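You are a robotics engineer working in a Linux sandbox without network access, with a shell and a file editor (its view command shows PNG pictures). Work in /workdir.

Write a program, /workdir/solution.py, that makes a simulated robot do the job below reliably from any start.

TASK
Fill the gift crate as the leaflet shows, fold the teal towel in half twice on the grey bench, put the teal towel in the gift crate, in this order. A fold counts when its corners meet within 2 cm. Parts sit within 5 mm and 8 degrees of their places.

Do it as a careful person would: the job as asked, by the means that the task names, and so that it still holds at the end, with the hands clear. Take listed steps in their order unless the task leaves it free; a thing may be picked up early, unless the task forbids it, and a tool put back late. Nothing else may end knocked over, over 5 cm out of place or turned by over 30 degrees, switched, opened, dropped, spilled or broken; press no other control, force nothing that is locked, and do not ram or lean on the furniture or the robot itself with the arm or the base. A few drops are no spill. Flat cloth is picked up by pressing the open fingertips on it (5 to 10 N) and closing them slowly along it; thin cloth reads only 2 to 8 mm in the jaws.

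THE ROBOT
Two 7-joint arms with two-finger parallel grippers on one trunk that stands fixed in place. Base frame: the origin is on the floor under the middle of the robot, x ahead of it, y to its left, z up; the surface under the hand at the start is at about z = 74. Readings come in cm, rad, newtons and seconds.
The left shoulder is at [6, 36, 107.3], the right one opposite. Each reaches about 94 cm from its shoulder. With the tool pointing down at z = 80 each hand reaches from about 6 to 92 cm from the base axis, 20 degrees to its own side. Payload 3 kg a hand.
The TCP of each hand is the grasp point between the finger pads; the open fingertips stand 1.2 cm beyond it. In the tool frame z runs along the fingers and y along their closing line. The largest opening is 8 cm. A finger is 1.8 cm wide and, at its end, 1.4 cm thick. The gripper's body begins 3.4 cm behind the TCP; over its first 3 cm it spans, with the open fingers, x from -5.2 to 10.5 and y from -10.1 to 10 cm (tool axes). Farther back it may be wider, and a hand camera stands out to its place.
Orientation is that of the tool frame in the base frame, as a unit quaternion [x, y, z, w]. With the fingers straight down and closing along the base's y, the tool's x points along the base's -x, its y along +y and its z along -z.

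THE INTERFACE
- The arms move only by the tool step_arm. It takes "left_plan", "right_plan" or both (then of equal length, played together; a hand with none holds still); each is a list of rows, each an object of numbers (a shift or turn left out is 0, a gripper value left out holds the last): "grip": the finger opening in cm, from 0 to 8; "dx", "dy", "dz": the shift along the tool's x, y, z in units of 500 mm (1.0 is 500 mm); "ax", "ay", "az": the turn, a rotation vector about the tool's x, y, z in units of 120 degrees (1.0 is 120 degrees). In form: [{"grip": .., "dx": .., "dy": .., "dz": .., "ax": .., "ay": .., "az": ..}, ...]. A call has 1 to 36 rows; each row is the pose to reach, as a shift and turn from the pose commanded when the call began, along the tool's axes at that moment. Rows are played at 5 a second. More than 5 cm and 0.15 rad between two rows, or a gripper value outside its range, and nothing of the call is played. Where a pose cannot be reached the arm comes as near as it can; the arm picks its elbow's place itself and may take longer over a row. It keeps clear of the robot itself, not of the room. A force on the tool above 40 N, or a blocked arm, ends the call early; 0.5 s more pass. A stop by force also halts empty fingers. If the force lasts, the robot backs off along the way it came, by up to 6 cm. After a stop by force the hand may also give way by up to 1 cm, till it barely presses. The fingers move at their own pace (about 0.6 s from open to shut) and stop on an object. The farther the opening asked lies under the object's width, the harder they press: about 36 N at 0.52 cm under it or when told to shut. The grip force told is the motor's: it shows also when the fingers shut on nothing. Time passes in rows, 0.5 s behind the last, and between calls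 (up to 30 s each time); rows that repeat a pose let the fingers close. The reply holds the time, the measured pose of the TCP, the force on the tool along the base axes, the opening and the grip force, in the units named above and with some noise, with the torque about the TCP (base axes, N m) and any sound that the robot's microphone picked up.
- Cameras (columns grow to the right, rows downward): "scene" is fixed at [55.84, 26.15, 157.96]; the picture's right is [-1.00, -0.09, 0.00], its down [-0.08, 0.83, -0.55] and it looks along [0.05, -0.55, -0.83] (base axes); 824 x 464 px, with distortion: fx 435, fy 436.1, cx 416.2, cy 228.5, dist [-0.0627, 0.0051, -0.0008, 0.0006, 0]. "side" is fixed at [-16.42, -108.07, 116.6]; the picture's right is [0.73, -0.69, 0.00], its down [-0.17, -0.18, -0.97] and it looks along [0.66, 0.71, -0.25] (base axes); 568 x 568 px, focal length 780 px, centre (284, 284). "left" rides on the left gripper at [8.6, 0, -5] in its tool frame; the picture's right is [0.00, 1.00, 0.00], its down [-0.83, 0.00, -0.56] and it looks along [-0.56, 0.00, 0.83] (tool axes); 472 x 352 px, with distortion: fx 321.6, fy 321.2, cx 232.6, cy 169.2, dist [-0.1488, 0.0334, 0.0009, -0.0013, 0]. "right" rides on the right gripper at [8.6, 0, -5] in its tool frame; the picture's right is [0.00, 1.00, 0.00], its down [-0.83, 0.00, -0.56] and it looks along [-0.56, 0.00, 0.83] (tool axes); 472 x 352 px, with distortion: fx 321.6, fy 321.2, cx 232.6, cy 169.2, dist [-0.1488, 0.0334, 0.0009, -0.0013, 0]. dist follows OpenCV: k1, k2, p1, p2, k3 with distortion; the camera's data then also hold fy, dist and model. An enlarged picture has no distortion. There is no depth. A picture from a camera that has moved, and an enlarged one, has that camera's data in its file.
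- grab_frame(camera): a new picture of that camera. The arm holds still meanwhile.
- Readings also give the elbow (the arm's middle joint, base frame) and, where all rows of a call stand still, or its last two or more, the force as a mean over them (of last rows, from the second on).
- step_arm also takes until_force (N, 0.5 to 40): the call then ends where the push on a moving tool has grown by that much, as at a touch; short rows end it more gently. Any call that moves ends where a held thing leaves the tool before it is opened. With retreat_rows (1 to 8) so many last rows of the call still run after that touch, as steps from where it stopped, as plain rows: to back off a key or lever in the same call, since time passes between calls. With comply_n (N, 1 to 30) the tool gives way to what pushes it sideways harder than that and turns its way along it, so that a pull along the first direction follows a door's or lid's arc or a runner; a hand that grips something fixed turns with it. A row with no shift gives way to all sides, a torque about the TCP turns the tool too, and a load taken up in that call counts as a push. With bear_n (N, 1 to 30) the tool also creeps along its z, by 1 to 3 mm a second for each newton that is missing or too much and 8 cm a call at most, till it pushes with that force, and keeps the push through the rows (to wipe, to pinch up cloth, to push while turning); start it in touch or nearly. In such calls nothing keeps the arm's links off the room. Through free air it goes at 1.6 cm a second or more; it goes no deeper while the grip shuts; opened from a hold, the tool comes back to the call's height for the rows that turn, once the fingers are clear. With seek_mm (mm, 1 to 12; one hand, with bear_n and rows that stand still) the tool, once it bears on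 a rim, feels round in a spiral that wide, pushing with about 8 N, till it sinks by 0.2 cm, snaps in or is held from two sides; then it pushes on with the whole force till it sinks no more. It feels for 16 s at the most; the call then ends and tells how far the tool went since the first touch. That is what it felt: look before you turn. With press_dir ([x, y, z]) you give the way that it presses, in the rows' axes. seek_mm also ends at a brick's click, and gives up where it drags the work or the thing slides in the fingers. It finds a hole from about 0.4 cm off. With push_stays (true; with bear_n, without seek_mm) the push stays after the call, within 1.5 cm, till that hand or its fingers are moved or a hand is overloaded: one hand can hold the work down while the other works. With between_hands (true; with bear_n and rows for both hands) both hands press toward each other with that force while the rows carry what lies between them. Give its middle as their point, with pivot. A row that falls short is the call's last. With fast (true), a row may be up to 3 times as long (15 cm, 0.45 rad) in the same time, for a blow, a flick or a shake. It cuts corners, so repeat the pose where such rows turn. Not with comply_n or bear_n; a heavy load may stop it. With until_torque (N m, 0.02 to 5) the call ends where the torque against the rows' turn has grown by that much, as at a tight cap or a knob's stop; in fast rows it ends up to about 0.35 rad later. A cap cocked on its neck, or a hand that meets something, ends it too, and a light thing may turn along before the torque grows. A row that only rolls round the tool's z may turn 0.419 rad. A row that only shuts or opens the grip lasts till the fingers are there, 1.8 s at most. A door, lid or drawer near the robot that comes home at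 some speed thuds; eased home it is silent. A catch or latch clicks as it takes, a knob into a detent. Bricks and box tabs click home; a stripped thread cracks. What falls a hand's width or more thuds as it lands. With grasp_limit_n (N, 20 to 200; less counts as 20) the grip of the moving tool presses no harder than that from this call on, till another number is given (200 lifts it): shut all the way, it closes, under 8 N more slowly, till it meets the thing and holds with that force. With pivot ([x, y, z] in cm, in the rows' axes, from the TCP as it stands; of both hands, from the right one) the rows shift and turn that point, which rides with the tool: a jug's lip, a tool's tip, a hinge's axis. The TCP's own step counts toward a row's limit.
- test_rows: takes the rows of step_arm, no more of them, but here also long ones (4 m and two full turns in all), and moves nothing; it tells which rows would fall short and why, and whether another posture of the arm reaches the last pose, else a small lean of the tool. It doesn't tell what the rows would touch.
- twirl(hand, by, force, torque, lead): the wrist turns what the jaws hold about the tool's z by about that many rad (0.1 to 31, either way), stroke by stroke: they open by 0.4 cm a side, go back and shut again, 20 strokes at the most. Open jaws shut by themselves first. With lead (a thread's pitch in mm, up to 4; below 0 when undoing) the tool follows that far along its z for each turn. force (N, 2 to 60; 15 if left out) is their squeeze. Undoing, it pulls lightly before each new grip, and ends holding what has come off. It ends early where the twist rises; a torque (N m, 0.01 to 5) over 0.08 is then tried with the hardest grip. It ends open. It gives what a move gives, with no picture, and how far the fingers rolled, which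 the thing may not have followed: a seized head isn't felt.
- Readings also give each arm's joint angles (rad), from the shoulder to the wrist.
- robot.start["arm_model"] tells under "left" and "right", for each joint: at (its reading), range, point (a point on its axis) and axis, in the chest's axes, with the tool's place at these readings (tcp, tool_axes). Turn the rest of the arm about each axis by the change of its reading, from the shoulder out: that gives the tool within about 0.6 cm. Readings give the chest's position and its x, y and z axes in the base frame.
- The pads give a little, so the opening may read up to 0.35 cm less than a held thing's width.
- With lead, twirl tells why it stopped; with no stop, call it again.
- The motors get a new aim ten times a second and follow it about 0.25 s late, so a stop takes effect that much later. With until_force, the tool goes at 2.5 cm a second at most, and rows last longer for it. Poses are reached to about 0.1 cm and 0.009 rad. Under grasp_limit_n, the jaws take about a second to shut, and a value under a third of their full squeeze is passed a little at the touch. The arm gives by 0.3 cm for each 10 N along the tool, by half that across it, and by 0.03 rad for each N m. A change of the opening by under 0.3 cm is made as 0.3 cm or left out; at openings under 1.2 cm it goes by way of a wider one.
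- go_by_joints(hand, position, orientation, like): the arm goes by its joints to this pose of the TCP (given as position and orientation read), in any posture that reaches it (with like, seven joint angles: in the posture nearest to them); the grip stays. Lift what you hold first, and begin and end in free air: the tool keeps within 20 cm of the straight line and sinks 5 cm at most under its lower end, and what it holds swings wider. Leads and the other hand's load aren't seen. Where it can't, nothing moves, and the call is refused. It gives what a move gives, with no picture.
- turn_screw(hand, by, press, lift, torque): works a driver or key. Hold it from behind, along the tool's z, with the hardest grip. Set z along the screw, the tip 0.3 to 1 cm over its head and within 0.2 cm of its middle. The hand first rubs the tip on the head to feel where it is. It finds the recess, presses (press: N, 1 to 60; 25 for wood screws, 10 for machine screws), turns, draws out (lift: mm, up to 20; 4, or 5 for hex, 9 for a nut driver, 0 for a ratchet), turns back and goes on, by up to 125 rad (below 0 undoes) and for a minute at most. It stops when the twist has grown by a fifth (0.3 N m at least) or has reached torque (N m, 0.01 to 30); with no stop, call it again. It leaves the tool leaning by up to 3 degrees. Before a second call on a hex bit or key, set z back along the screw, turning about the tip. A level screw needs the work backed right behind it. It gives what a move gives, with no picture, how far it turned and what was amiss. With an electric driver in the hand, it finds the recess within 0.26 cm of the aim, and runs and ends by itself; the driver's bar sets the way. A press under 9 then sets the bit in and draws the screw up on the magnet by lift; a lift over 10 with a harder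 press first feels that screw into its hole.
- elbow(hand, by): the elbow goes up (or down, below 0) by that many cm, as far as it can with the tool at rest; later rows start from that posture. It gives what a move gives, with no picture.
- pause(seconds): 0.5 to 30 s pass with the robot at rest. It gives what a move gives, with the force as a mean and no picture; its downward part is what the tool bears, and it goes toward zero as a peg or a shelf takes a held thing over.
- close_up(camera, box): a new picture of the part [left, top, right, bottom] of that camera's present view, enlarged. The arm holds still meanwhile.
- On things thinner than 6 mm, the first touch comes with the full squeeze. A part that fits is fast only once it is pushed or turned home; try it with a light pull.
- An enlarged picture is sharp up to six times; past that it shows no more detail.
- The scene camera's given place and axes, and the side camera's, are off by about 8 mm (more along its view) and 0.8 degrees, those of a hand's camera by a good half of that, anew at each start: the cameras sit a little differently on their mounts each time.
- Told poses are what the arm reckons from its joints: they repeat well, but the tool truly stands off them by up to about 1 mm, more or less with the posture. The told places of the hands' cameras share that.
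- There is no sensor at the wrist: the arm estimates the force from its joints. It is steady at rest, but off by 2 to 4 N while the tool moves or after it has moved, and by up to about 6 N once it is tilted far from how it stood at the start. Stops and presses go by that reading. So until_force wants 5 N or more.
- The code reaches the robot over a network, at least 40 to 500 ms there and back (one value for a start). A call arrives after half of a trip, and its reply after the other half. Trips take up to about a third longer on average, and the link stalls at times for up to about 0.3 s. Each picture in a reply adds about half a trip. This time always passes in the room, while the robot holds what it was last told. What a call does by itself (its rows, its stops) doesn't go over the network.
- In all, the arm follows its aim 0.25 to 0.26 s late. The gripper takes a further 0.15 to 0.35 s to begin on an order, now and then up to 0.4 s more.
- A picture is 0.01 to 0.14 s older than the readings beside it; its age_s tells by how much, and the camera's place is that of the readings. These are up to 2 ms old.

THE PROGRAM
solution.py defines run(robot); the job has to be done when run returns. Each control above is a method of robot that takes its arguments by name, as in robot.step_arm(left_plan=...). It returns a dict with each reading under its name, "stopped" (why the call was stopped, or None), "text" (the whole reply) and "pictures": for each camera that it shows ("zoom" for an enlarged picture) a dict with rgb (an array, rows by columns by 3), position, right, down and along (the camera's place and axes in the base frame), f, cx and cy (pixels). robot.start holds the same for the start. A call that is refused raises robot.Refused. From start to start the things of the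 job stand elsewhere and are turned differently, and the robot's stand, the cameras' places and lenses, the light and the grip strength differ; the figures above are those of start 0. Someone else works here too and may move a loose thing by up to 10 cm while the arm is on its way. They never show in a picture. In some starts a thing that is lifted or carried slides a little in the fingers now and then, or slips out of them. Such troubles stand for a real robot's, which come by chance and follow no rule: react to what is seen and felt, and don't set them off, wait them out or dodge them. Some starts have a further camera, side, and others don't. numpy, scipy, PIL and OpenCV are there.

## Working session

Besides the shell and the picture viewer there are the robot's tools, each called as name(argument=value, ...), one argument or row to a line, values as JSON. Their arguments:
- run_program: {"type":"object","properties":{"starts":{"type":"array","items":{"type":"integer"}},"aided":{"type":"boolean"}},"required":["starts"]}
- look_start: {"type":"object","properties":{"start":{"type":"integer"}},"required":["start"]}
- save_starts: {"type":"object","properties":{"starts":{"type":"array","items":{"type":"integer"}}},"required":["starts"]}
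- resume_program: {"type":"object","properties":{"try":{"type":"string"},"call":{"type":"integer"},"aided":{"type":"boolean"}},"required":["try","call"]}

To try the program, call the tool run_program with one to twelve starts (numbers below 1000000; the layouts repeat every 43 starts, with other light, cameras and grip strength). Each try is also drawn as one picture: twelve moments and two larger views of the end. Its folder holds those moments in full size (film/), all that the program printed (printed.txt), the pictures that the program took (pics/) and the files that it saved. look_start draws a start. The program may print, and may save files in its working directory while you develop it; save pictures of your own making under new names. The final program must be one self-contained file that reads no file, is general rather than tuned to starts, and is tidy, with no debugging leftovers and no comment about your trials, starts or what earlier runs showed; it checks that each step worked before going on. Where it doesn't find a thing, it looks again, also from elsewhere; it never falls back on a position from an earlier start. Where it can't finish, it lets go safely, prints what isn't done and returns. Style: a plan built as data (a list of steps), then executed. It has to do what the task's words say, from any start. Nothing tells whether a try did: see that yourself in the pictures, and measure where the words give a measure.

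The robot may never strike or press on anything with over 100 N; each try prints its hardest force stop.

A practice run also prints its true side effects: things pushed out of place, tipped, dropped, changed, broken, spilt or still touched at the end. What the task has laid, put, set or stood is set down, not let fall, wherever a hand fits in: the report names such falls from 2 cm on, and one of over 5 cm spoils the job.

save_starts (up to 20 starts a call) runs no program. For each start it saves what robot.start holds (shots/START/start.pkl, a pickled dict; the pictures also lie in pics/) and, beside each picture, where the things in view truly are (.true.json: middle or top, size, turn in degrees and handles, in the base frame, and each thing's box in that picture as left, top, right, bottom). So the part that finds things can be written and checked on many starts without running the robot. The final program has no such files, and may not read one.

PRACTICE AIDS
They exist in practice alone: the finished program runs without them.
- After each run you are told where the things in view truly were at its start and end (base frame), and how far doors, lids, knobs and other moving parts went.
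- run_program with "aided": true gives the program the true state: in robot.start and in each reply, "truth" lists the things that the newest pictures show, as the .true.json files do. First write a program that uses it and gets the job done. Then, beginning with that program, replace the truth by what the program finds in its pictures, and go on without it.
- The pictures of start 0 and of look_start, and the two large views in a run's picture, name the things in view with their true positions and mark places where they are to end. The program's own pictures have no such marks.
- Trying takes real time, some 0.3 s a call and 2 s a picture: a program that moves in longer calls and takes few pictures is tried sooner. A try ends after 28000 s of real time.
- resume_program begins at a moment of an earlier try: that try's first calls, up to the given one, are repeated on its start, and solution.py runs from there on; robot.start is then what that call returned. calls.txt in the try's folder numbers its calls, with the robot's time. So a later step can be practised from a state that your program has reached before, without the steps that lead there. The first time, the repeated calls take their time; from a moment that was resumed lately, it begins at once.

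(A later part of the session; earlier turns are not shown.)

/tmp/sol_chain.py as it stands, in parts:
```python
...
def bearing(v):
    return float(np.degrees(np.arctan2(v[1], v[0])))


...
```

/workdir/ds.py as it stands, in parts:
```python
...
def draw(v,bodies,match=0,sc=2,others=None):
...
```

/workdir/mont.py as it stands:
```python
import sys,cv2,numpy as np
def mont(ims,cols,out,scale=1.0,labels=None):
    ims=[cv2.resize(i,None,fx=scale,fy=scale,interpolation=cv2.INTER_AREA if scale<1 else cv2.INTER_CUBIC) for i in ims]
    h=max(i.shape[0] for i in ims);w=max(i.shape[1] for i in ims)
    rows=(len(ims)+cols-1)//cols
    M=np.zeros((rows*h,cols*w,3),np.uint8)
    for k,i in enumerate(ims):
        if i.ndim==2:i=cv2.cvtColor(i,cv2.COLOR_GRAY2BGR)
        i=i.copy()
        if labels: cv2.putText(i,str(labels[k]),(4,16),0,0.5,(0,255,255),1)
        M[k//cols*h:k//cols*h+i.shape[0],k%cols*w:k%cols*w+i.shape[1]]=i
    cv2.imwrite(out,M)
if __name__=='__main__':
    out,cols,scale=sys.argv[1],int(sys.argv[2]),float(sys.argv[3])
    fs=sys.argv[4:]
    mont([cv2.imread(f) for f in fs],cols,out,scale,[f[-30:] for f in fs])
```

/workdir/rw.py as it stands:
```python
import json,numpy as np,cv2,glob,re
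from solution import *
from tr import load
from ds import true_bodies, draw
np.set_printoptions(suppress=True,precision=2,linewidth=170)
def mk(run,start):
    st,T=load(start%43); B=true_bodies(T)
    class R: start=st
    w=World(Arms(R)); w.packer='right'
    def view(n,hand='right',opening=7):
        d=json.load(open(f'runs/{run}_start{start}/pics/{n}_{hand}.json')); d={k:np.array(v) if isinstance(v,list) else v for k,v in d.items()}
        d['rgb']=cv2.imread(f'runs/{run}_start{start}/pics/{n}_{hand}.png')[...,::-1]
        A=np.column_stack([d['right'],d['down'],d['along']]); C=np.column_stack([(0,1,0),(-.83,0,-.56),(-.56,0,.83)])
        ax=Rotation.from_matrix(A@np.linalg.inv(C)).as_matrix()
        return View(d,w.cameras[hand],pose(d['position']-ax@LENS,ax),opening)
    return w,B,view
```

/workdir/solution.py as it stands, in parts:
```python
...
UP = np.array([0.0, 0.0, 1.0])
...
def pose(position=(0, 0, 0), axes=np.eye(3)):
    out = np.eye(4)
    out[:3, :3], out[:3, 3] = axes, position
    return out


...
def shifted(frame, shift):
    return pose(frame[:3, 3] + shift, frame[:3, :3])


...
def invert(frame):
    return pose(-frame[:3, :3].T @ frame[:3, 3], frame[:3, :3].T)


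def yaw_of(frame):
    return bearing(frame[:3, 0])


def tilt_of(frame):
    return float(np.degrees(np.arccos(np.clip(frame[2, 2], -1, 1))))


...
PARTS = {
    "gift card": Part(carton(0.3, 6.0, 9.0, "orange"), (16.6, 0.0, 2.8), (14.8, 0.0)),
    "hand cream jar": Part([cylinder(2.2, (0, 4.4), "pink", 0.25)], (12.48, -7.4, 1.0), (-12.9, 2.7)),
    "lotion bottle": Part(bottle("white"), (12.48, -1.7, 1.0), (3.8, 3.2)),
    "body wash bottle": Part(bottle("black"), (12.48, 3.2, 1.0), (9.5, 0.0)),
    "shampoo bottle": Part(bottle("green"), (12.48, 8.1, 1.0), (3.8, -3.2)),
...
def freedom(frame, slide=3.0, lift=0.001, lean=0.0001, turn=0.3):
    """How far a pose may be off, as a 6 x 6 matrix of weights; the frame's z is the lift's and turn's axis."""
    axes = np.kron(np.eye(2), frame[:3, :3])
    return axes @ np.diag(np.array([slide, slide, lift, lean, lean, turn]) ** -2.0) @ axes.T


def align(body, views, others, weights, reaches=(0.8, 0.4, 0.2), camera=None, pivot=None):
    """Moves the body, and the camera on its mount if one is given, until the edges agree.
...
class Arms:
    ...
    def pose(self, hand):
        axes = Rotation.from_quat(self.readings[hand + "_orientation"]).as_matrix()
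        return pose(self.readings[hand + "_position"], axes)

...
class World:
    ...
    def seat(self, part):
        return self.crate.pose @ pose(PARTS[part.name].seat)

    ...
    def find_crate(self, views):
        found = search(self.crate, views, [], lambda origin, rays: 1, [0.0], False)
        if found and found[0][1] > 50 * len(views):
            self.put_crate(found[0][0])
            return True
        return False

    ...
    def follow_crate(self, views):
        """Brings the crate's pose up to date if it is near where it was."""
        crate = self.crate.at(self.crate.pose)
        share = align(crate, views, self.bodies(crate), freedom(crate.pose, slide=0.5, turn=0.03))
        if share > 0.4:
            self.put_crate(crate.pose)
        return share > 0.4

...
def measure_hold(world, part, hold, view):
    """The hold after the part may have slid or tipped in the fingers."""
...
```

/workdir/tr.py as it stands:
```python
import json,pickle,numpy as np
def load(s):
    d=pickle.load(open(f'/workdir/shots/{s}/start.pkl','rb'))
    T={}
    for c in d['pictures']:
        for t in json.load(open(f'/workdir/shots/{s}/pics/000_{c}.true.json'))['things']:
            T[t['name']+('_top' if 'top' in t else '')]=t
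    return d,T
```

```bash
cd /workdir && cat src/z_run.py src/h_towel.py; awk '{print $3}' runs/076_start238/calls.txt | sort | uniq -c | head -3; grep -n -i "stop" runs/076_start238/calls.txt | head -5; head -3 runs/076_start238/calls.txt
```

```text
# ---------------------------------------------------------------- the plan

Step = namedtuple("Step", "goal action arguments", defaults=[()])
SPREAD = Step("spread the towel", spread_towel)
PLAN = [
    Step("find the things", World.survey),
    *(Step(f"put the {name} in its place", pack, (name,)) for name in PARTS),
    Step("check the filled crate", check_packing),
    Step("choose a place for folding", prepare_bench),
    SPREAD,
    Step("fold the towel in half", fold_towel, (1,)),
    Step("fold it in half again", fold_towel, (2,)),
    Step("push the towel to the crate's side", line_up_towel),
    Step("check that its corners meet", check_corners),
    Step("put the towel in the crate", stow_towel),
    Step("check that it lies inside", check_towel),
    Step("check that its corners still meet", check_corners, (CRATE_FLOOR,)),
]
MOST_REDOS = 6                              # how often a spoiled fold is spread out and begun again


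def execute(world, plan):
    """Does the steps in their order; returns what went wrong and the steps that are not done."""
    number, redos, flaws = 0, 0, []
    while number < len(plan):
        try:
            plan[number].action(world, *plan[number].arguments)
        except (Spoiled, Failed, world.arms.robot.Refused) as trouble:
            if isinstance(trouble, Spoiled) and redos < MOST_REDOS:
                number, redos = plan.index(SPREAD), redos + 1
                continue
            flaws.append(str(trouble))
            if not isinstance(trouble, Inexact):
                break
        number += 1
    return flaws, plan[number:]


def clear_hands(world):
    """Sets down whatever the hands still hold, and takes them out of the way."""
    arms = world.arms
    for hand in HANDS:
        if arms.readings[hand + "_finger_force"] > 5:
            arms.move(hand, at_height(arms.pose(hand), BENCH_Z + 2), shift=0.8, until_force=8)
            arms.grip(hand, min(arms.width(hand) + 2, 8))
    for hand in HANDS:
        world.park(hand)


def run(robot):
    world = World(Arms(robot))
    try:
        flaws, undone = execute(world, PLAN)
    finally:
        clear_hands(world)
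    for flaw in flaws:
        print(f"Trouble: {flaw}.")
    print("Not done: " + "; ".join(step.goal for step in undone) if undone else "All steps were carried out.")
# ---------------------------------------------------------------- spreading the towel

DEEP_FLAP = 4.5                             # what is taken of an edge that does not lie flat
# Laying out: how far the fingertips have gone along, their height, and how much of the run-up is left.
LAY_PATH = ((0.0, 33.0, 1.0), (0.0, 26.5, 1.0), (4.5, 21.0, 0.4),
            (13.5, 12.0, 0.15), (21.5, 4.5, 0.0), (26.2, 1.2, 0.0))
RUN_UPS = (6.0, 1.0)
# A two-handed lift lays the towel along the site (way 1) or against it; sense -1 turns the held edge backward.
Lay = namedtuple("Lay", "way sense run_up")


class Motion(namedtuple("Motion", "pivot turn goal")):
    """Turns things on the bench about the pivot, and takes that to the goal."""

    def of(self, points):
        return (points - self.pivot) @ about("z", self.turn)[:2, :2].T + self.goal


class Spoiled(Exception):
    """The towel does not lie as the step needs it."""


class Inexact(Spoiled):
    """The towel is folded, but not exactly enough."""


def lay_stops(site, lay, span=None):
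    """Stops that lay the hanging towel on the site, for two hands so far apart or for one."""
    out = yaw_of(site) + 180 * (lay.way < 0)

    def stops(y):
        return [Stop(apply(site, (lay.way * (run - share * lay.run_up - 14.6), y, z)), out, LAND if z < 5 else AIR,
                     lay.sense * lay.way) for run, z, share in LAY_PATH]

    return {hand: stops(sign * span / 2) for hand, sign in SIGN.items()} if span else stops(0.0)


def prepare_bench(world):
    """Makes both cameras ready and chooses where the towel is to lie."""
    helper = other(world.packer)
    world.park(world.packer)
    world.calibrate(helper)
    views = [see_towel(world)[1], *world.look_around("left", apply(world.bench(), (-16, 30, 0)), 40, (-40, 40))]
    world.front = find_front(world, views)
    square = np.array([(x, y, 0) for x, y in product((-15, 15), repeat=2)])
    sites = []
    for turn, depth, aside in product((0, -30, 30, -60, 60, -90, 90), (3, 5, 8, 12, 17), (16, 19, 22, 25, 28)):
        corners = square @ about("z", turn).T
        site = world.front @ standing((depth - corners[:, 0].min(), aside - corners[:, 1].min()), 0, turn)
        cost = abs(turn) / 30 + max(8 - depth, 0) / 4 + depth / 40 + abs(aside - 25) / 4
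        promising = all(cost < known for known, _ in sites)
        if promising and on_free_bench(world, apply(site, 1.05 * square), 1):
            ways = [lay_stops(site, Lay(way, 1, 1.0), SIDE - 2 * INSET) for way in (-1, 1)]
            taking = {hand: [stops[-1]._replace(leeway=TAKE)] for hand, stops in ways[0].items()}
            costs = [min(plan_strokes(None, stops)[0], 12) for stops in (taking, *ways)]
            sites.append((cost + costs[0] + min(costs[1:]) + 0.3 * max(costs[1:]), site))
    world.site = min(sites, key=lambda option: option[0])[1]


def pairs_of(outline, last_hold, in_vain):
    """Pairs of the outline's tips: how well worth lifting, whether they seem to span an edge, and the two.

    What has hung lowest, or sticks out farthest, is likely to be one of the towel's own corners.
    """
    pairs, tips = [], outline.tips()
    origin = outline.points.mean(0) if last_hold is None else last_hold.mean(0)
    corner = max((tip for tip, _ in tips), key=lambda tip: length(tip - origin), default=None)
    for (a, angle_a), (b, angle_b) in permutations(tips, 2):
        span, out = length(b - a), normal_of(unit(b - a))
        bulge, depth = ((outline.points - a) @ out).max(), ((a - outline.points) @ out).max()
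        if span < 18.5 or bulge > depth + 4 or (span > SIDE + 6 and outline.area > 600):
            continue
        square = sum(np.clip(1.3 - abs(angle - 90) / 30, 0, 1) for angle in (angle_a, angle_b))
        edge = square * np.clip(1.5 - bulge / 2, 0, 1) * np.clip(1.3 - abs(span - SIDE) / 5, 0, 1)
        again = last_hold is not None and max(np.linalg.norm(last_hold - tip, axis=1).min() for tip in (a, b)) < 8
        worth = 4 * edge * (0.4 if again else 1) + min(span, SIDE) / 2.5 + (360 - angle_a - angle_b) / 60
        worth += 3 * (corner is a or corner is b) * (outline.area < 600) - (4 + 2 * in_vain) * again
        pairs.append((worth, edge > 0.9, a, b))
    return sorted(pairs, key=lambda pair: -pair[0])


def lift_options(world, outline, pairs, deep):
    """The ways to lift the towel by two places and lay it on the site."""
    for worth, is_edge, a, b in pairs:
        along, flaps = unit(b - a), np.linspace(FLAP[1] if is_edge and not deep else DEEP_FLAP, FLAP[1], 3)
        pins = [outline.pin(tip, inward, normal_of(along), flaps) for tip, inward in ((a, along), (b, -along))]
        out, middle = bearing(normal_of(along)), np.mean(pins, axis=0)
        for lay in map(Lay._make, product((1, -1), (1, -1), RUN_UPS)):
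            turn = wrap(yaw_of(world.site) + 180 * (lay.sense < 0) - out)
            if abs(turn) > 125:
                continue
            stops = lay_stops(world.site, lay, length(pins[1] - pins[0]))
            for hand, pin in zip(HANDS, pins[::-lay.sense]):
                raised = 0.6 * middle + 0.4 * outline.middle + about("z", turn / 3)[:2, :2] @ (pin - middle)
                stops[hand][:0] = [Stop(lifted(pin, 0.6), out, TAKE), Stop(lifted(pin, 5), out, AIR),
                                   Stop(lifted(raised, 27), out + turn / 3, AIR)]
            slack = (RUN_UPS[0] - lay.run_up) * (0.4 if is_edge else 0.05)
            yield Option(abs(turn) / 90 + (0.5 if is_edge else 2.5) * (lay.way > 0) + slack - worth, stops, lay)


def stretch(arms, nips):
    """Moves the hands apart until the towel is taut; returns their distance, or None if one lets go."""
    along, start = unit(nips["left"].tip - nips["right"].tip), length(nips["left"].tip - nips["right"].tip)

    def pull_at(span):
        arms.play({hand: [(nip.moved(along * SIGN[hand] * (span - start) / 2).pose(), None)] * 3
                   for hand, nip in nips.items()})
        return (arms.force("right") - arms.force("left")) @ along / 2

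    span = start - 2.4 * (start > 23)
    pull_at(span)
    span += 1.2
    slack, pull = pull_at(span), 0.0
    while pull < 2.5 and span < 35 and holding(arms, HANDS):
        span += 1.2
        pull = pull_at(span) - slack
    return span - pull / 3.5 if holding(arms, HANDS) else None


def lift_and_lay(world, relief, lift):
    """Returns where the fingertips let go, or None."""
    arms, first, span = world.arms, at_stop(lift.strokes, 0), None
    if not hover(world, first):
        return None
    if not pinch(arms, first, 1, 1.2):
        release(arms, first)
        return None
    if carry(arms, {hand: nips[1:4] for hand, nips in lift.strokes.items()}, 3.0):
        span = stretch(arms, at_stop(lift.strokes, 3))
    if span:
        camera_sides = [nip.side for nip in first.values()]
        _, laying = plan_strokes(relief, lay_stops(world.site, lift.details, span), 1, camera_sides)
        laying = laying or {hand: nips[3:] for hand, nips in lift.strokes.items()}
        if carry(arms, laying, 2.0):
            release(arms, at_stop(laying, -1))
            world.towel_spot = world.site[:2, 3]
            return np.array([nips[-1].tip[:2] for nips in laying.values()])
    put_down(world, HANDS)
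    return None


def inner_points(outline):
    """The place deepest inside the outline, then places just inside its tips."""
    deepest = max((outline.middle + step for step in product(range(-9, 10), repeat=2)), key=outline.depth)
    return [deepest] + [tip + 3 * unit(deepest - tip) for tip, _ in sorted(outline.tips(), key=lambda tip: tip[1])]


def hang_and_lay(world, relief, outline, attempt):
    """Lifts the towel with one hand until it falls open, and lays it down along the site."""
    for point in np.roll(inner_points(outline), -attempt, axis=0):
        top, options = 1.0 - relief.gaps(lifted(point, 0), 2), []
        for hand, out, way in product(HANDS, range(0, 360, 45), (1, -1)):
            pin, sense = point - heading(out) * SWEEP / 2, 1 if abs(wrap(out - yaw_of(world.site))) <= 90 else -1
            options.append(Option(0.0, {hand: [Stop(lifted(pin, top), out, TAKE), Stop(lifted(pin, 38), out, AIR),
                                               *lay_stops(world.site, Lay(way, sense, RUN_UPS[1]))]}))
        chosen = choose(world, relief, options)
        if chosen and hover(world, at_stop(chosen.strokes, 0)):
            onward = {hand: nips[1:] for hand, nips in chosen.strokes.items()}
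            if pinch(world.arms, at_stop(chosen.strokes, 0), 1, 2.0) and carry(world.arms, onward):
                release(world.arms, at_stop(chosen.strokes, -1))
                world.towel_spot = world.site[:2, 3]
            else:
                put_down(world, chosen.strokes)
            return
    raise Failed("the towel cannot be taken where it lies")


def shove_options(world, outline, motion, cost=0.0):
    """The ways to move the towel as it lies, under the open fingertips; it turns well clear of the crate."""
    spot = inner_points(outline)[0]
    radius = np.linalg.norm(outline.points - spot, axis=1).max()
    room = apply(invert(world.front), lifted(motion.of(spot), 0))[:2] - radius - (-3, 11)
    turning = motion.of(spot) - world.front[:2, :2] @ np.minimum(room, 0)
    course = list(zip((spot, turning, turning, turning, motion.of(spot)), np.array((0, 0, 0.5, 1, 1)) * motion.turn))
    for hand, out in product(HANDS, range(0, 180, 45)) if on_free_bench(world, [spot, motion.of(spot)]) else ():
        yield Option(cost, {hand: [Stop(lifted(place - heading(out + turn) * SWEEP / 2, 0.6), out + turn, PUSH)
                                   for place, turn in course]}, motion)


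def shove(world, option):
    """Returns how far the hand has turned the towel."""
    arms, ((hand, nips),), turned = world.arms, option.strokes.items(), 0.0
    if hover(world, {hand: nips[0]}):
        come_down(arms, {hand: nips[0].pose(SWEEP)}, 2.0)
        for nip in nips[1:]:
            start = arms.pose(hand)
            path = arms.paths({hand: [at_height(nip.pose(SWEEP), start[2, 3])]}, shift=1.5)[hand]
            stopped = arms.play({hand: [(start, None)] * 4 + path}, bear_n=7)
            turned += wrap(bearing(arms.pose(hand)[:2, 1]) - bearing(start[:2, 1]))
            if stopped:
                break
        world.towel_spot = arms.pose(hand)[:2, 3]
        arms.move(hand, shifted(arms.pose(hand), UP * HOVER))
    return turned


def to_front(world, a, b):
    """The motion that brings the line from a to b to the site's front."""
    turn = wrap(yaw_of(world.site) + 180 - bearing(normal_of(b - a)))
    return Motion((a + b) / 2, turn, apply(world.site, (-14.0, 0, 0))[:2])


def spread_towel(world):
    """Lifts the towel by two places and lays it out, again and again, until it lies flat and can be folded."""
    last_hold, widest, in_vain, shoved = None, 0.0, 0, False
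    for attempt in range(40):
        (outline, _), relief = see_towel(world), Relief(world, None, 12)
        flat = outline.is_neat(1)
        if flat and on_free_bench(world, outline.corners, 0.5) and choose(
                world, relief, fold_options(world, outline.corners, 1, None)):
            return
        if not shoved:
            widest, in_vain = max(widest, outline.area), 0 if outline.area > widest + 40 else in_vain + 1
        pairs = pairs_of(outline, last_hold, in_vain)
        options = list(lift_options(world, outline, pairs[:8], last_hold is None and not flat))
        for worth, _, a, b in () if shoved else pairs[:3]:
            motion = to_front(world, a, b)
            options += shove_options(world, outline, motion, abs(motion.turn) / 180 - worth + 4)
        chosen = choose(world, relief, options) if in_vain <= 5 and not outline.is_neat(4) else None
        shoved = chosen is not None and isinstance(chosen.details, Motion)
        if shoved:
            shove(world, chosen)
            last_hold = None if last_hold is None else chosen.details.of(last_hold)
        elif chosen:
            last_hold = lift_and_lay(world, relief, chosen)
        else:
            hang_and_lay(world, relief, outline, attempt)
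            last_hold, widest = None, 0.0
    raise Failed("the towel does not come flat")


    824 s
1 1.7 s step_arm
2 1.9 s grab_frame
3 3.7 s step_arm
```

View /workdir/runs/076_start238/film.png

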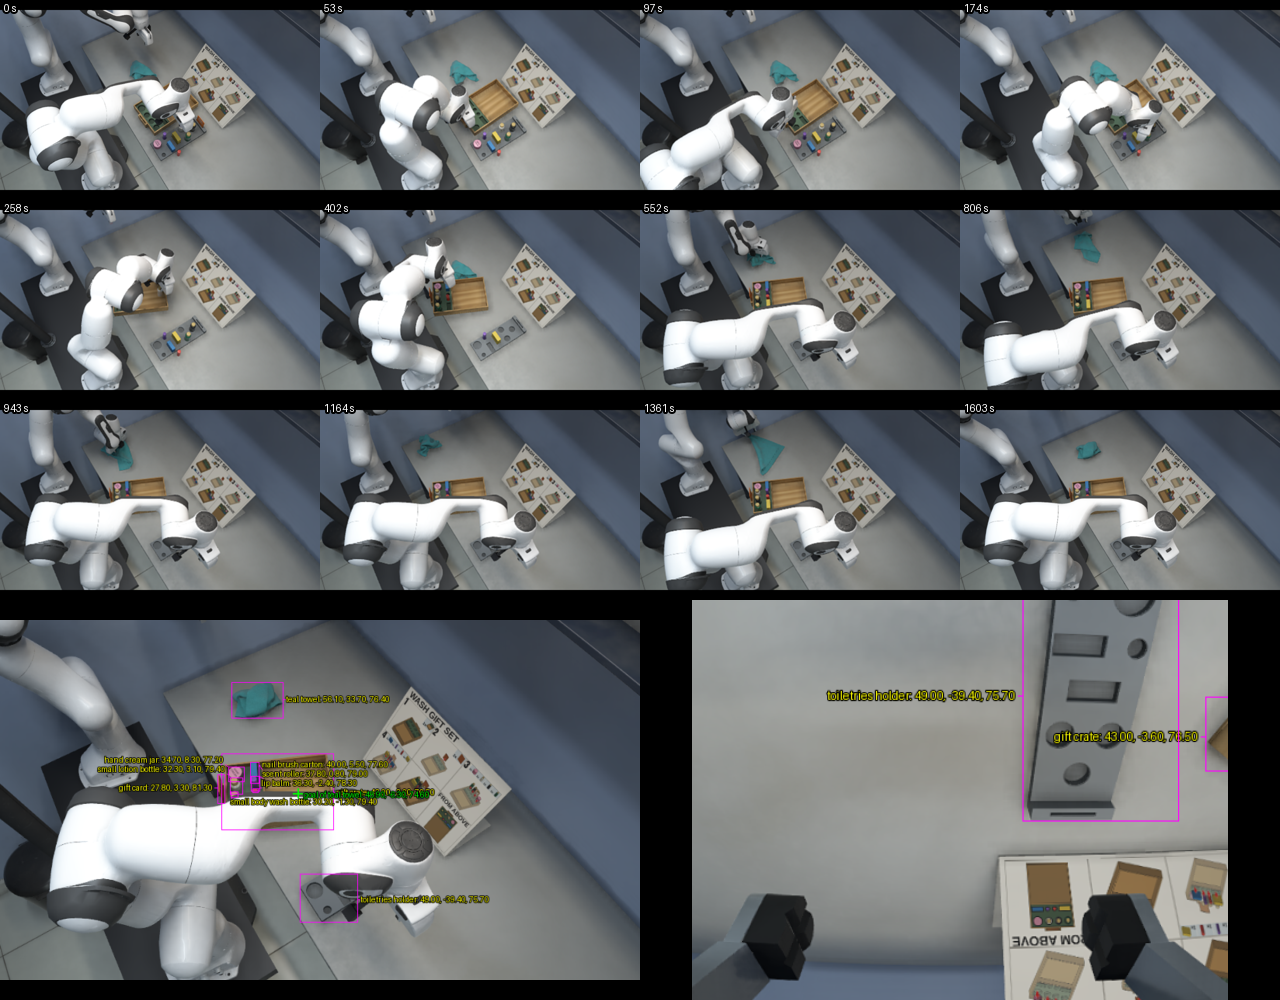

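```bash
cd /workdir && P=runs/076_start238/pics; awk '$2>90 && $2<262' runs/076_start238/calls.txt | awk '{printf "%s %s %s; ",$1,$2,substr($4,1,4)}'; echo; awk '$4=="grab_frame"||$4=="close_up"' runs/076_start238/calls.txt > /tmp/g.txt; ls $P/*.png | grep -v "/000_" | sort -t/ -k4 -n > /tmp/p.txt; wc -l /tmp/g.txt /tmp/p.txt; paste /tmp/g.txt /tmp/p.txt | awk '$2>90 && $2<262 {print $1,$2,$5}' | sed 's#runs/076_start238/pics/##' | tr '\n' ';'
```

```text
53 90.9 step; 54 91.1 grab; 55 96.7 step; 56 96.9 grab; 57 101.0 step; 58 101.2 grab; 59 103.3 elbo; 60 104.8 elbo; 61 106.7 go_b; 62 109.1 step; 63 109.3 grab; 64 120.0 step; 65 120.2 grab; 66 121.7 elbo; 67 123.4 go_b; 68 127.5 step; 69 127.7 grab; 70 130.2 step; 71 130.4 grab; 72 142.0 step; 73 142.1 grab; 74 142.4 test; 75 142.6 test; 76 143.5 step; 77 146.1 step; 78 148.1 step; 79 149.4 step; 80 153.5 step; 81 153.6 grab; 82 155.3 step; 83 157.9 step; 84 159.7 step; 85 161.4 step; 86 161.5 grab; 87 165.4 step; 88 167.0 go_b; 89 170.3 step; 90 170.5 grab; 91 170.8 test; 92 170.9 test; 93 171.8 step; 94 174.5 step; 95 176.3 step; 96 177.6 step; 97 181.6 step; 98 181.8 grab; 99 183.9 step; 100 186.4 step; 101 186.6 grab; 102 189.1 step; 103 189.3 grab; 104 193.9 step; 105 197.2 step; 106 197.3 grab; 107 199.4 step; 108 201.1 step; 109 218.1 step; 110 219.2 step; 111 220.5 step; 112 220.7 grab; 113 222.6 step; 114 225.3 step; 115 225.5 grab; 116 227.3 step; 117 229.1 step; 118 229.2 grab; 119 231.0 step; 120 232.4 step; 121 233.7 step; 122 235.4 step; 123 235.6 grab; 124 237.8 step; 125 237.9 grab; 126 242.1 step; 127 242.3 grab; 128 244.8 step; 129 245.0 grab; 130 247.2 step; 131 247.3 grab; 132 249.9 step; 133 250.0 grab; 134 256.5 step; 135 256.6 grab; 136 257.0 test; 137 257.1 test; 138 258.0 step; 139 260.7 step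; 
 117 /tmp/g.txt
 117 /tmp/p.txt
 234 total
54 91.1 067_right.png;56 96.9 070_right.png;58 101.2 072_right.png;63 109.3 079_right.png;65 120.2 082_right.png;69 127.7 087_right.png;71 130.4 089_right.png;73 142.1 092_right.png;81 153.6 101_right.png;86 161.5 106_right.png;90 170.5 111_right.png;98 181.8 120_right.png;101 186.6 124_right.png;103 189.3 126_right.png;106 197.3 130_right.png;112 220.7 137_right.png;115 225.5 140_right.png;118 229.2 143_right.png;123 235.6 149_right.png;125 237.9 151_right.png;127 242.3 153_right.png;129 245.0 156_right.png;131 247.3 158_right.png;133 250.0 160_right.png;135 256.6 162_right.png;
```

```bash
cd /workdir && P=runs/076_start238/pics; python mont.py v/a.png 4 0.8 $(for n in 092 101 106 111 120 124 126 130 137 140 143 149 151 153 156 158; do echo $P/${n}_right.png; done); cat > t_238.py <<'EOF'
from rw import *
w,B,view=mk('076',238)
for n in '092 101 106 111 120 124 126 130 137 140 143 149 151 153 156 158'.split():
    v=view(n); print(n,v.tool[:3,3],v.tool[:3,2],round(bearing(-v.tool[:2,0])))
EOF
python t_238.py; sed -n 1,53p runs/076_start238/calls.txt | awk '{printf "%s %s %s; ",$1,$2,substr($4,1,4)}'
```

```text
092 [ 36.49 -36.91  86.93] [-0. -0. -1.] -3
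101 [ 40.61 -12.11  85.24] [ 0.01  0.   -1.  ] 33
106 [ 40.48 -12.08  89.54] [ 0.01  0.02 -1.  ] 33
111 [ 52.93 -36.47  88.27] [-0.1   0.11 -0.99] -48
120 [ 40.4  -17.94  85.46] [-0.11 -0.11 -0.99] 48
124 [ 53.33 -19.01 106.06] [-0.33  0.06 -0.94] -10
126 [ 53.23 -18.58 105.9 ] [-0.22 -0.26 -0.94] 50
130 [39.28 -3.27 84.56] [-0.13 -0.08 -0.99] 33
137 [39.31 -3.09 85.3 ] [-0.13 -0.09 -0.99] 33
140 [57.66 -8.7  82.68] [-0.14 -0.05 -0.99] 18
143 [57.96 -8.61 83.99] [ 0.16  0.1  -0.98] 18
149 [57.98 -8.78 92.17] [ 0.17  0.1  -0.98] 18
151 [ 51.86  -5.06 100.21] [ 0.  0. -1.] -32
153 [ 57.35 -15.4  100.08] [-0.    0.01 -1.  ] 88
156 [ 58.94  -7.92 100.95] [-0.29 -0.16 -0.94] 28
158 [ 51.63  -7.37 105.99] [-0.34 -0.01 -0.94] 3
1 1.7 step; 2 1.9 grab; 3 3.7 step; 4 3.9 grab; 5 5.7 step; 6 7.8 step; 7 8.0 grab; 8 10.8 step; 9 10.9 grab; 10 13.7 step; 11 13.9 grab; 12 15.5 go_b; 13 17.8 step; 14 17.9 grab; 15 20.7 step; 16 20.9 grab; 17 23.6 step; 18 23.8 grab; 19 26.5 step; 20 26.7 grab; 21 35.0 step; 22 35.1 grab; 23 35.4 test; 24 35.6 test; 25 36.5 step; 26 39.2 step; 27 40.9 step; 28 42.2 step; 29 46.7 step; 30 46.9 grab; 31 48.3 step; 32 51.2 step; 33 52.6 step; 34 54.3 step; 35 54.5 grab; 36 64.8 step; 37 65.0 grab; 38 65.2 test; 39 65.4 test; 40 66.3 step; 41 68.9 step; 42 70.7 step; 43 72.2 step; 44 72.3 grab; 45 74.0 step; 46 78.1 step; 47 79.6 step; 48 81.3 step; 49 83.7 step; 50 83.8 grab; 51 88.0 step; 52 88.1 grab; 53 90.9 step; 
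```

View /workdir/v/a.png

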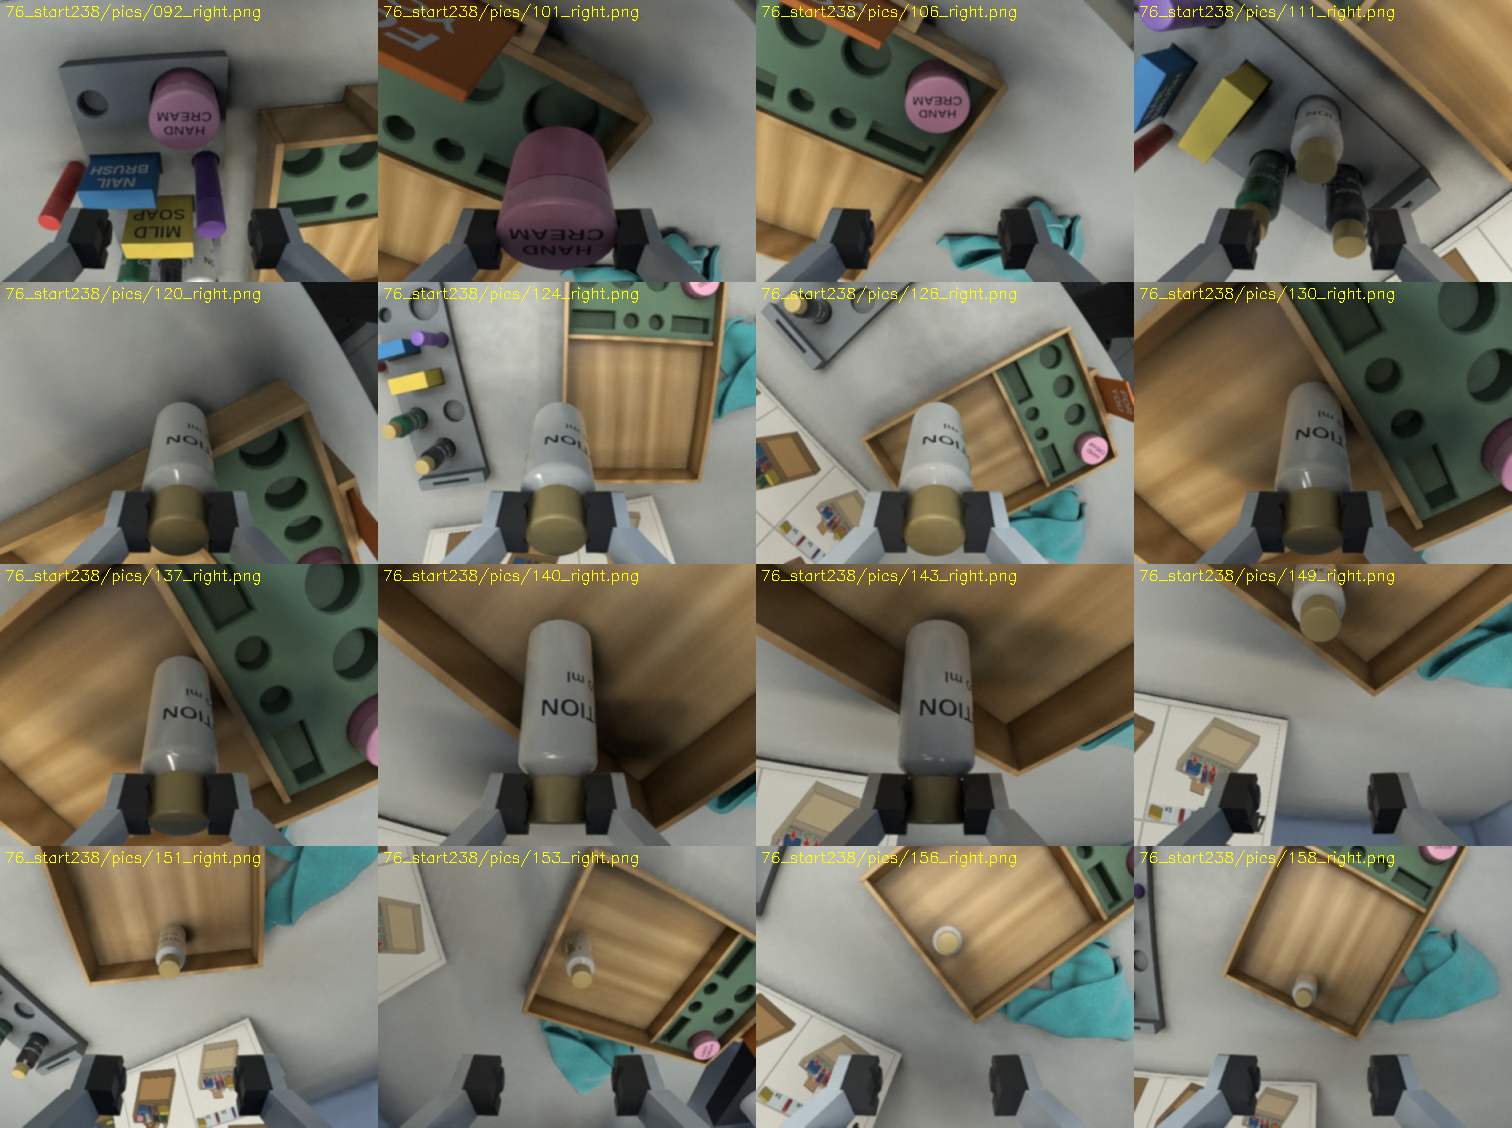

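```bash
cd /workdir && cat src/f_cloth.py | sed -n 95,210p; grep -n "bench()\|world.front\|crate.pose" src/g_nip.py src/i_fold.py src/h_towel.py
```

```text
    return Outline(view, pixels, floor, layers)


def see_towel(world, layers=1, floor=0.0):
    """Looks for the towel where it was last, then elsewhere, until one picture shows all of it."""
    elsewhere = [apply(world.bench(), (x, y, 0))[:2] for x, y in ((0, 30), (0, 0), (8, 46), (0, -24))]
    for spot in [world.towel_spot] * (world.towel_spot is not None) + elsewhere:
        hand = min(HANDS, key=lambda hand: length(spot - SHOULDER[hand][:2]) - 8 * (hand == "left"))
        world.park(other(hand))
        for distance in (34, 48, 54, 60)[layers < 4:]:
            target = lifted(spot - distance / 20 * heading(azimuth(hand, spot)), 0)
            world.arms.travel(hand, viewpoint(hand, target, distance, 0, -30), 8)
            view = world.look(hand)
            outline = outline_in(view, floor, layers)
            if outline is None:
                break
            spot = world.towel_spot = outline.middle
            if outline.whole:
                return outline, view
    raise Failed("the towel was not found")


def edge_shift(views, start, end, out, layers, floor):
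    """How far outside the line from start to end the towel's edge is seen, or None."""
    steps, shifts = np.arange(-3.0, 3.0, 0.05), []
    for view, point in product(views, np.linspace(start, end, 9)):
        height = 0.1 if out @ (view.position[:2] - point) > 0 else layers * LAYER
        line = lifted(point, floor + height) + np.outer(steps, np.append(out, 0))
        votes = np.where(is_teal(view, view.colours_at(view.project(line)[None])[0]), 1, -1) * is_plain(view, line)
        k = np.cumsum(votes).argmax() + 1
        if votes[max(k - 12, 0):k].sum() >= 10 and votes[k:k + 12].sum() <= -10:
            shifts.append(steps[k] - 0.025)
    return float(np.median(shifts)) if len(shifts) > 2 else None


def seen_corner(view, corners, k, layers, floor=0.0):
    """Where the view shows the rectangle's corner with this number, or None."""
    corner = corners[k % 4]
    ways = [unit(corners[(k + step) % 4] - corner) for step in (1, -1)]
    for _ in range(2):
        shifts = [edge_shift([view], corner + along, corner + 4.5 * along, -inward, layers, floor)
                  for along, inward in (ways, ways[::-1])]
        if None in shifts:
            return None
        corner = corner - shifts[0] * ways[1] - shifts[1] * ways[0]
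    return corner


def view_along(world, relief, target, way, slope):
    """An enlarged view of the target along the bearing and so steeply down, or None if no hand gets there."""
    ray = np.append(heading(way) * np.cos(np.radians(slope)), -np.sin(np.radians(slope)))
    axes = np.array([tool_axes(*turns) for turns in product(range(0, 360, 10), range(-36, 43, 6), (-12, 0, 12))])
    axes = axes[axes @ SIGHT @ ray > np.cos(np.radians(16))]
    tools = np.array([pose(target - 25 * ray - turned @ LENS, turned) for turned in axes])
    usable = np.isfinite(relief.crowding(pose(-3 * UP) @ tools, 8))
    usable &= apply(invert(world.front), tools[:, :3, 3] - 20 * axes[:, :, 2])[:, 1] < 62
    for hand in HANDS:
        easy = tools[usable & (spare_reach(hand, tools) > 2)]
        if len(easy):
            world.park(other(hand))
            ease = easy[:, :3, :3] @ SIGHT @ ray - easy[:, 2, 2] - np.abs(twist(hand, easy) - WRIST_MIDDLE[hand]) / 2000
            if world.arms.travel(hand, easy[ease.argmax()], 8):
                return world.look_closely(hand, target, 6.5)
    return None


def region_at(view, corner, height, top_only):
    """The places near a corner, in its frame, that the towel seems to cover if it lies at this height.

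    The top layer alone reaches as far as the first edge that is seen.
    """
    grid = np.stack(np.meshgrid(*[np.arange(-6, 1.5, 0.045)] * 2, [height]), -1)[:, :, 0]
    rgb = view.colours_at(view.project(apply(corner, grid)))
    mask = is_teal(view, rgb)
    if top_only:
        slopes = np.gradient(cv2.GaussianBlur(np.log(rgb + 8), (0, 0), 1.0), axis=(0, 1))
        steepness = np.hypot(*slopes).mean(-1)
        mask &= steepness < max(0.014, 3 * np.median(steepness[:50, :50]))
    labels = cv2.connectedComponents(despeckled(mask, 4), None, 4)[1]
    inmost = np.bincount(labels[:25, :25].ravel(), minlength=2)[1:].argmax() + 1
    return set(map(tuple, grid[labels == inmost, :2]))


def corner_spread(corner, upright, steep, *low_views):
    """How far apart the tips of the top layer, of the layers that stand out and of the bottom layer are seen to lie."""
    top, whole = region_at(steep, corner, 2.7, True), region_at(upright or steep, corner, 1.3, False)
    bottom = whole.intersection(*(region_at(view, corner, 0.1, False) for view in low_views if view))
    if not (top and bottom):
        return np.inf
    tips = np.array([max(region, key=heading(way).dot)
                     for region, way in ((top, 45), (whole, 13), (whole, 77), (bottom, 45))])
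    return np.linalg.norm(tips[:, None] - tips, axis=-1).max()


def enlarged_view(world, relief, target, way, slopes):
    """The first view that can be had of the target at one of the slopes, from about this bearing."""
    views = (view_along(world, relief, target, way + aside, slope) for slope, aside in product(slopes, (0, 20, -20)))
    return next(filter(None, views), None)


def find_front(world, views):
    """A frame on the bench's front edge, abreast of the crate, whose x points to the back."""
    lines = np.array([world.bench() @ standing((x, 0), 0, turn)
                      for x, turn in product(np.arange(-26, -17.5, 0.3), np.arange(-8, 8.1, 0.8))])
    points = apply_each(lines, np.array([(x, y, 0) for x in (-0.5, 0.5) for y in np.arange(-30, 56, 2.0)]))
    scores = 0.0
    for view in views:
        level = np.log(view.colours_at(view.project(points)) + 8).reshape(len(lines), 2, -1, 3)
        rays = unit(points.reshape(-1, 3) - view.position)
        bare = view.holds(view.project(points)) & (view.cast(world.bodies(), rays)[2] < 0).reshape(len(lines), -1)
        step = np.abs(level[:, 0] - level[:, 1]).mean(-1) * bare.reshape(len(lines), 2, -1).all(1)
        scores = scores + np.clip(step, 0, 0.15).sum(1)
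    clear = scores.max() > 2 * np.median(scores) + 1
    return lines[scores.argmax()] if clear else world.bench() @ pose((-18.5, 0, 0))


src/i_fold.py:34:    x, y, _ = apply(invert(world.front), [lifted(point, 0) for point in points]).T
src/i_fold.py:73:        cost = drag / 3 + (1 + out @ world.site[:2, 0] if layers == 1 else (1 + out @ world.front[:2, 1]) / 2)
src/i_fold.py:162:    way = yaw_of(world.crate.pose) + (90 if world.crate.pose[:2, 0] @ world.front[:2, 0] < 0 else -90)
src/i_fold.py:163:    bay = apply(world.crate.pose, (*BAY.mean(0), 0))[:2] - 0.4 * heading(way)
src/i_fold.py:215:        world.towel_spot = apply(world.crate.pose, (*BAY.mean(0), 0))[:2]
src/i_fold.py:223:    inside = apply(invert(world.crate.pose), [lifted(corner, 0) for corner in corners])[:, :2]
src/h_towel.py:43:    views = [see_towel(world)[1], *world.look_around("left", apply(world.bench(), (-16, 30, 0)), 40, (-40, 40))]
src/h_towel.py:44:    world.front = find_front(world, views)
src/h_towel.py:49:        site = world.front @ standing((depth - corners[:, 0].min(), aside - corners[:, 1].min()), 0, turn)
src/h_towel.py:172:    room = apply(invert(world.front), lifted(motion.of(spot), 0))[:2] - radius - (-3, 11)
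src/h_towel.py:173:    turning = motion.of(spot) - world.front[:2, :2] @ np.minimum(room, 0)
```

```bash
cd /workdir && cat > t_238.py <<'EOF'
from rw import *
import solution as S
w,B,view=mk('076',238); cam=w.cameras['right']
fs=sorted(glob.glob('runs/076_start238/pics/0*_right.png')); ns=[f[-13:-10] for f in fs][:9]; print(ns)
E0=[view(n) for n in ns[1:7]]
w.crate.pose=B['gift crate'].pose
print(align(w.crate,E0,[],freedom(w.crate.pose),(2,1,.5,.25,.25),cam),cam.mount,w.crate.pose[:3,3],yaw_of(w.crate.pose))
g=lambda nm:B[nm]
w.holder.pose=B['holder'].pose
for i,nm in enumerate(PARTS):
    w.parts[nm].pose=w.seat(w.parts[nm]) if i<2 else g(nm).pose
    if i<2: w.packed.add(nm)
p=w.parts['lotion bottle']
v=view('111'); hold=invert(p.pose)@shifted(v.tool,-UP*8); print(hold)
out=[]
for n in ('120','130','137','140','143'):
    v=view(n,opening=2.1)
    w.arms.pose=lambda hand: v.tool
    w.arms.width=lambda hand: 2.1
    if n=='130':
        V=[view(k,opening=2.1) for k in ('124','126')]; print(w.find_crate(V),w.follow_crate(V),w.crate.pose[:3,3],yaw_of(w.crate.pose))
    h=measure_hold(w,p,hold,v); print(n,h[:3,3],h[:3,2],p.pose[:3,3],tilt_of(p.pose))
    out.append(draw(v,[p],0,1)); hold=h
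from mont import mont
mont(out,3,'v/a.png')
EOF
python t_238.py
```

```text
['000', '004', '008', '011', '013', '017', '019', '022', '024']
0.934356047092401 [-0.09  0.36 -0.23  0.   -0.    0.  ] [ 53.16 -18.82  74.  ] -176.29682989542567
[[-0.66  0.75 -0.1   0.03]
 [ 0.74  0.67  0.11 -0.17]
 [ 0.15 -0.   -0.99  5.87]
 [ 0.    0.    0.    1.  ]]
120 [ 0.02 -0.1   5.8 ] [-0.1   0.12 -0.99] [ 40.27 -17.99  79.65] 0.33223309330395934
True True [51.24 -7.28 74.  ] 168.44693724197776
130 [ 0.02 -0.1   5.8 ] [-0.1   0.12 -0.99] [39.2  -3.29 78.76] 0.302669097120199
137 [ 0.02 -0.1   5.8 ] [-0.1   0.12 -0.99] [39.22 -3.13 79.49] 0.385175538073681
140 [ 0.05 -0.23  8.52] [ 0.18 -0.16 -0.97] [54.49 -9.9  74.86] 22.09654498142604
143 [ 0.05 -0.23  8.52] [ 0.18 -0.16 -0.97] [57.29 -8.6  75.49] 2.9920747849273575
```

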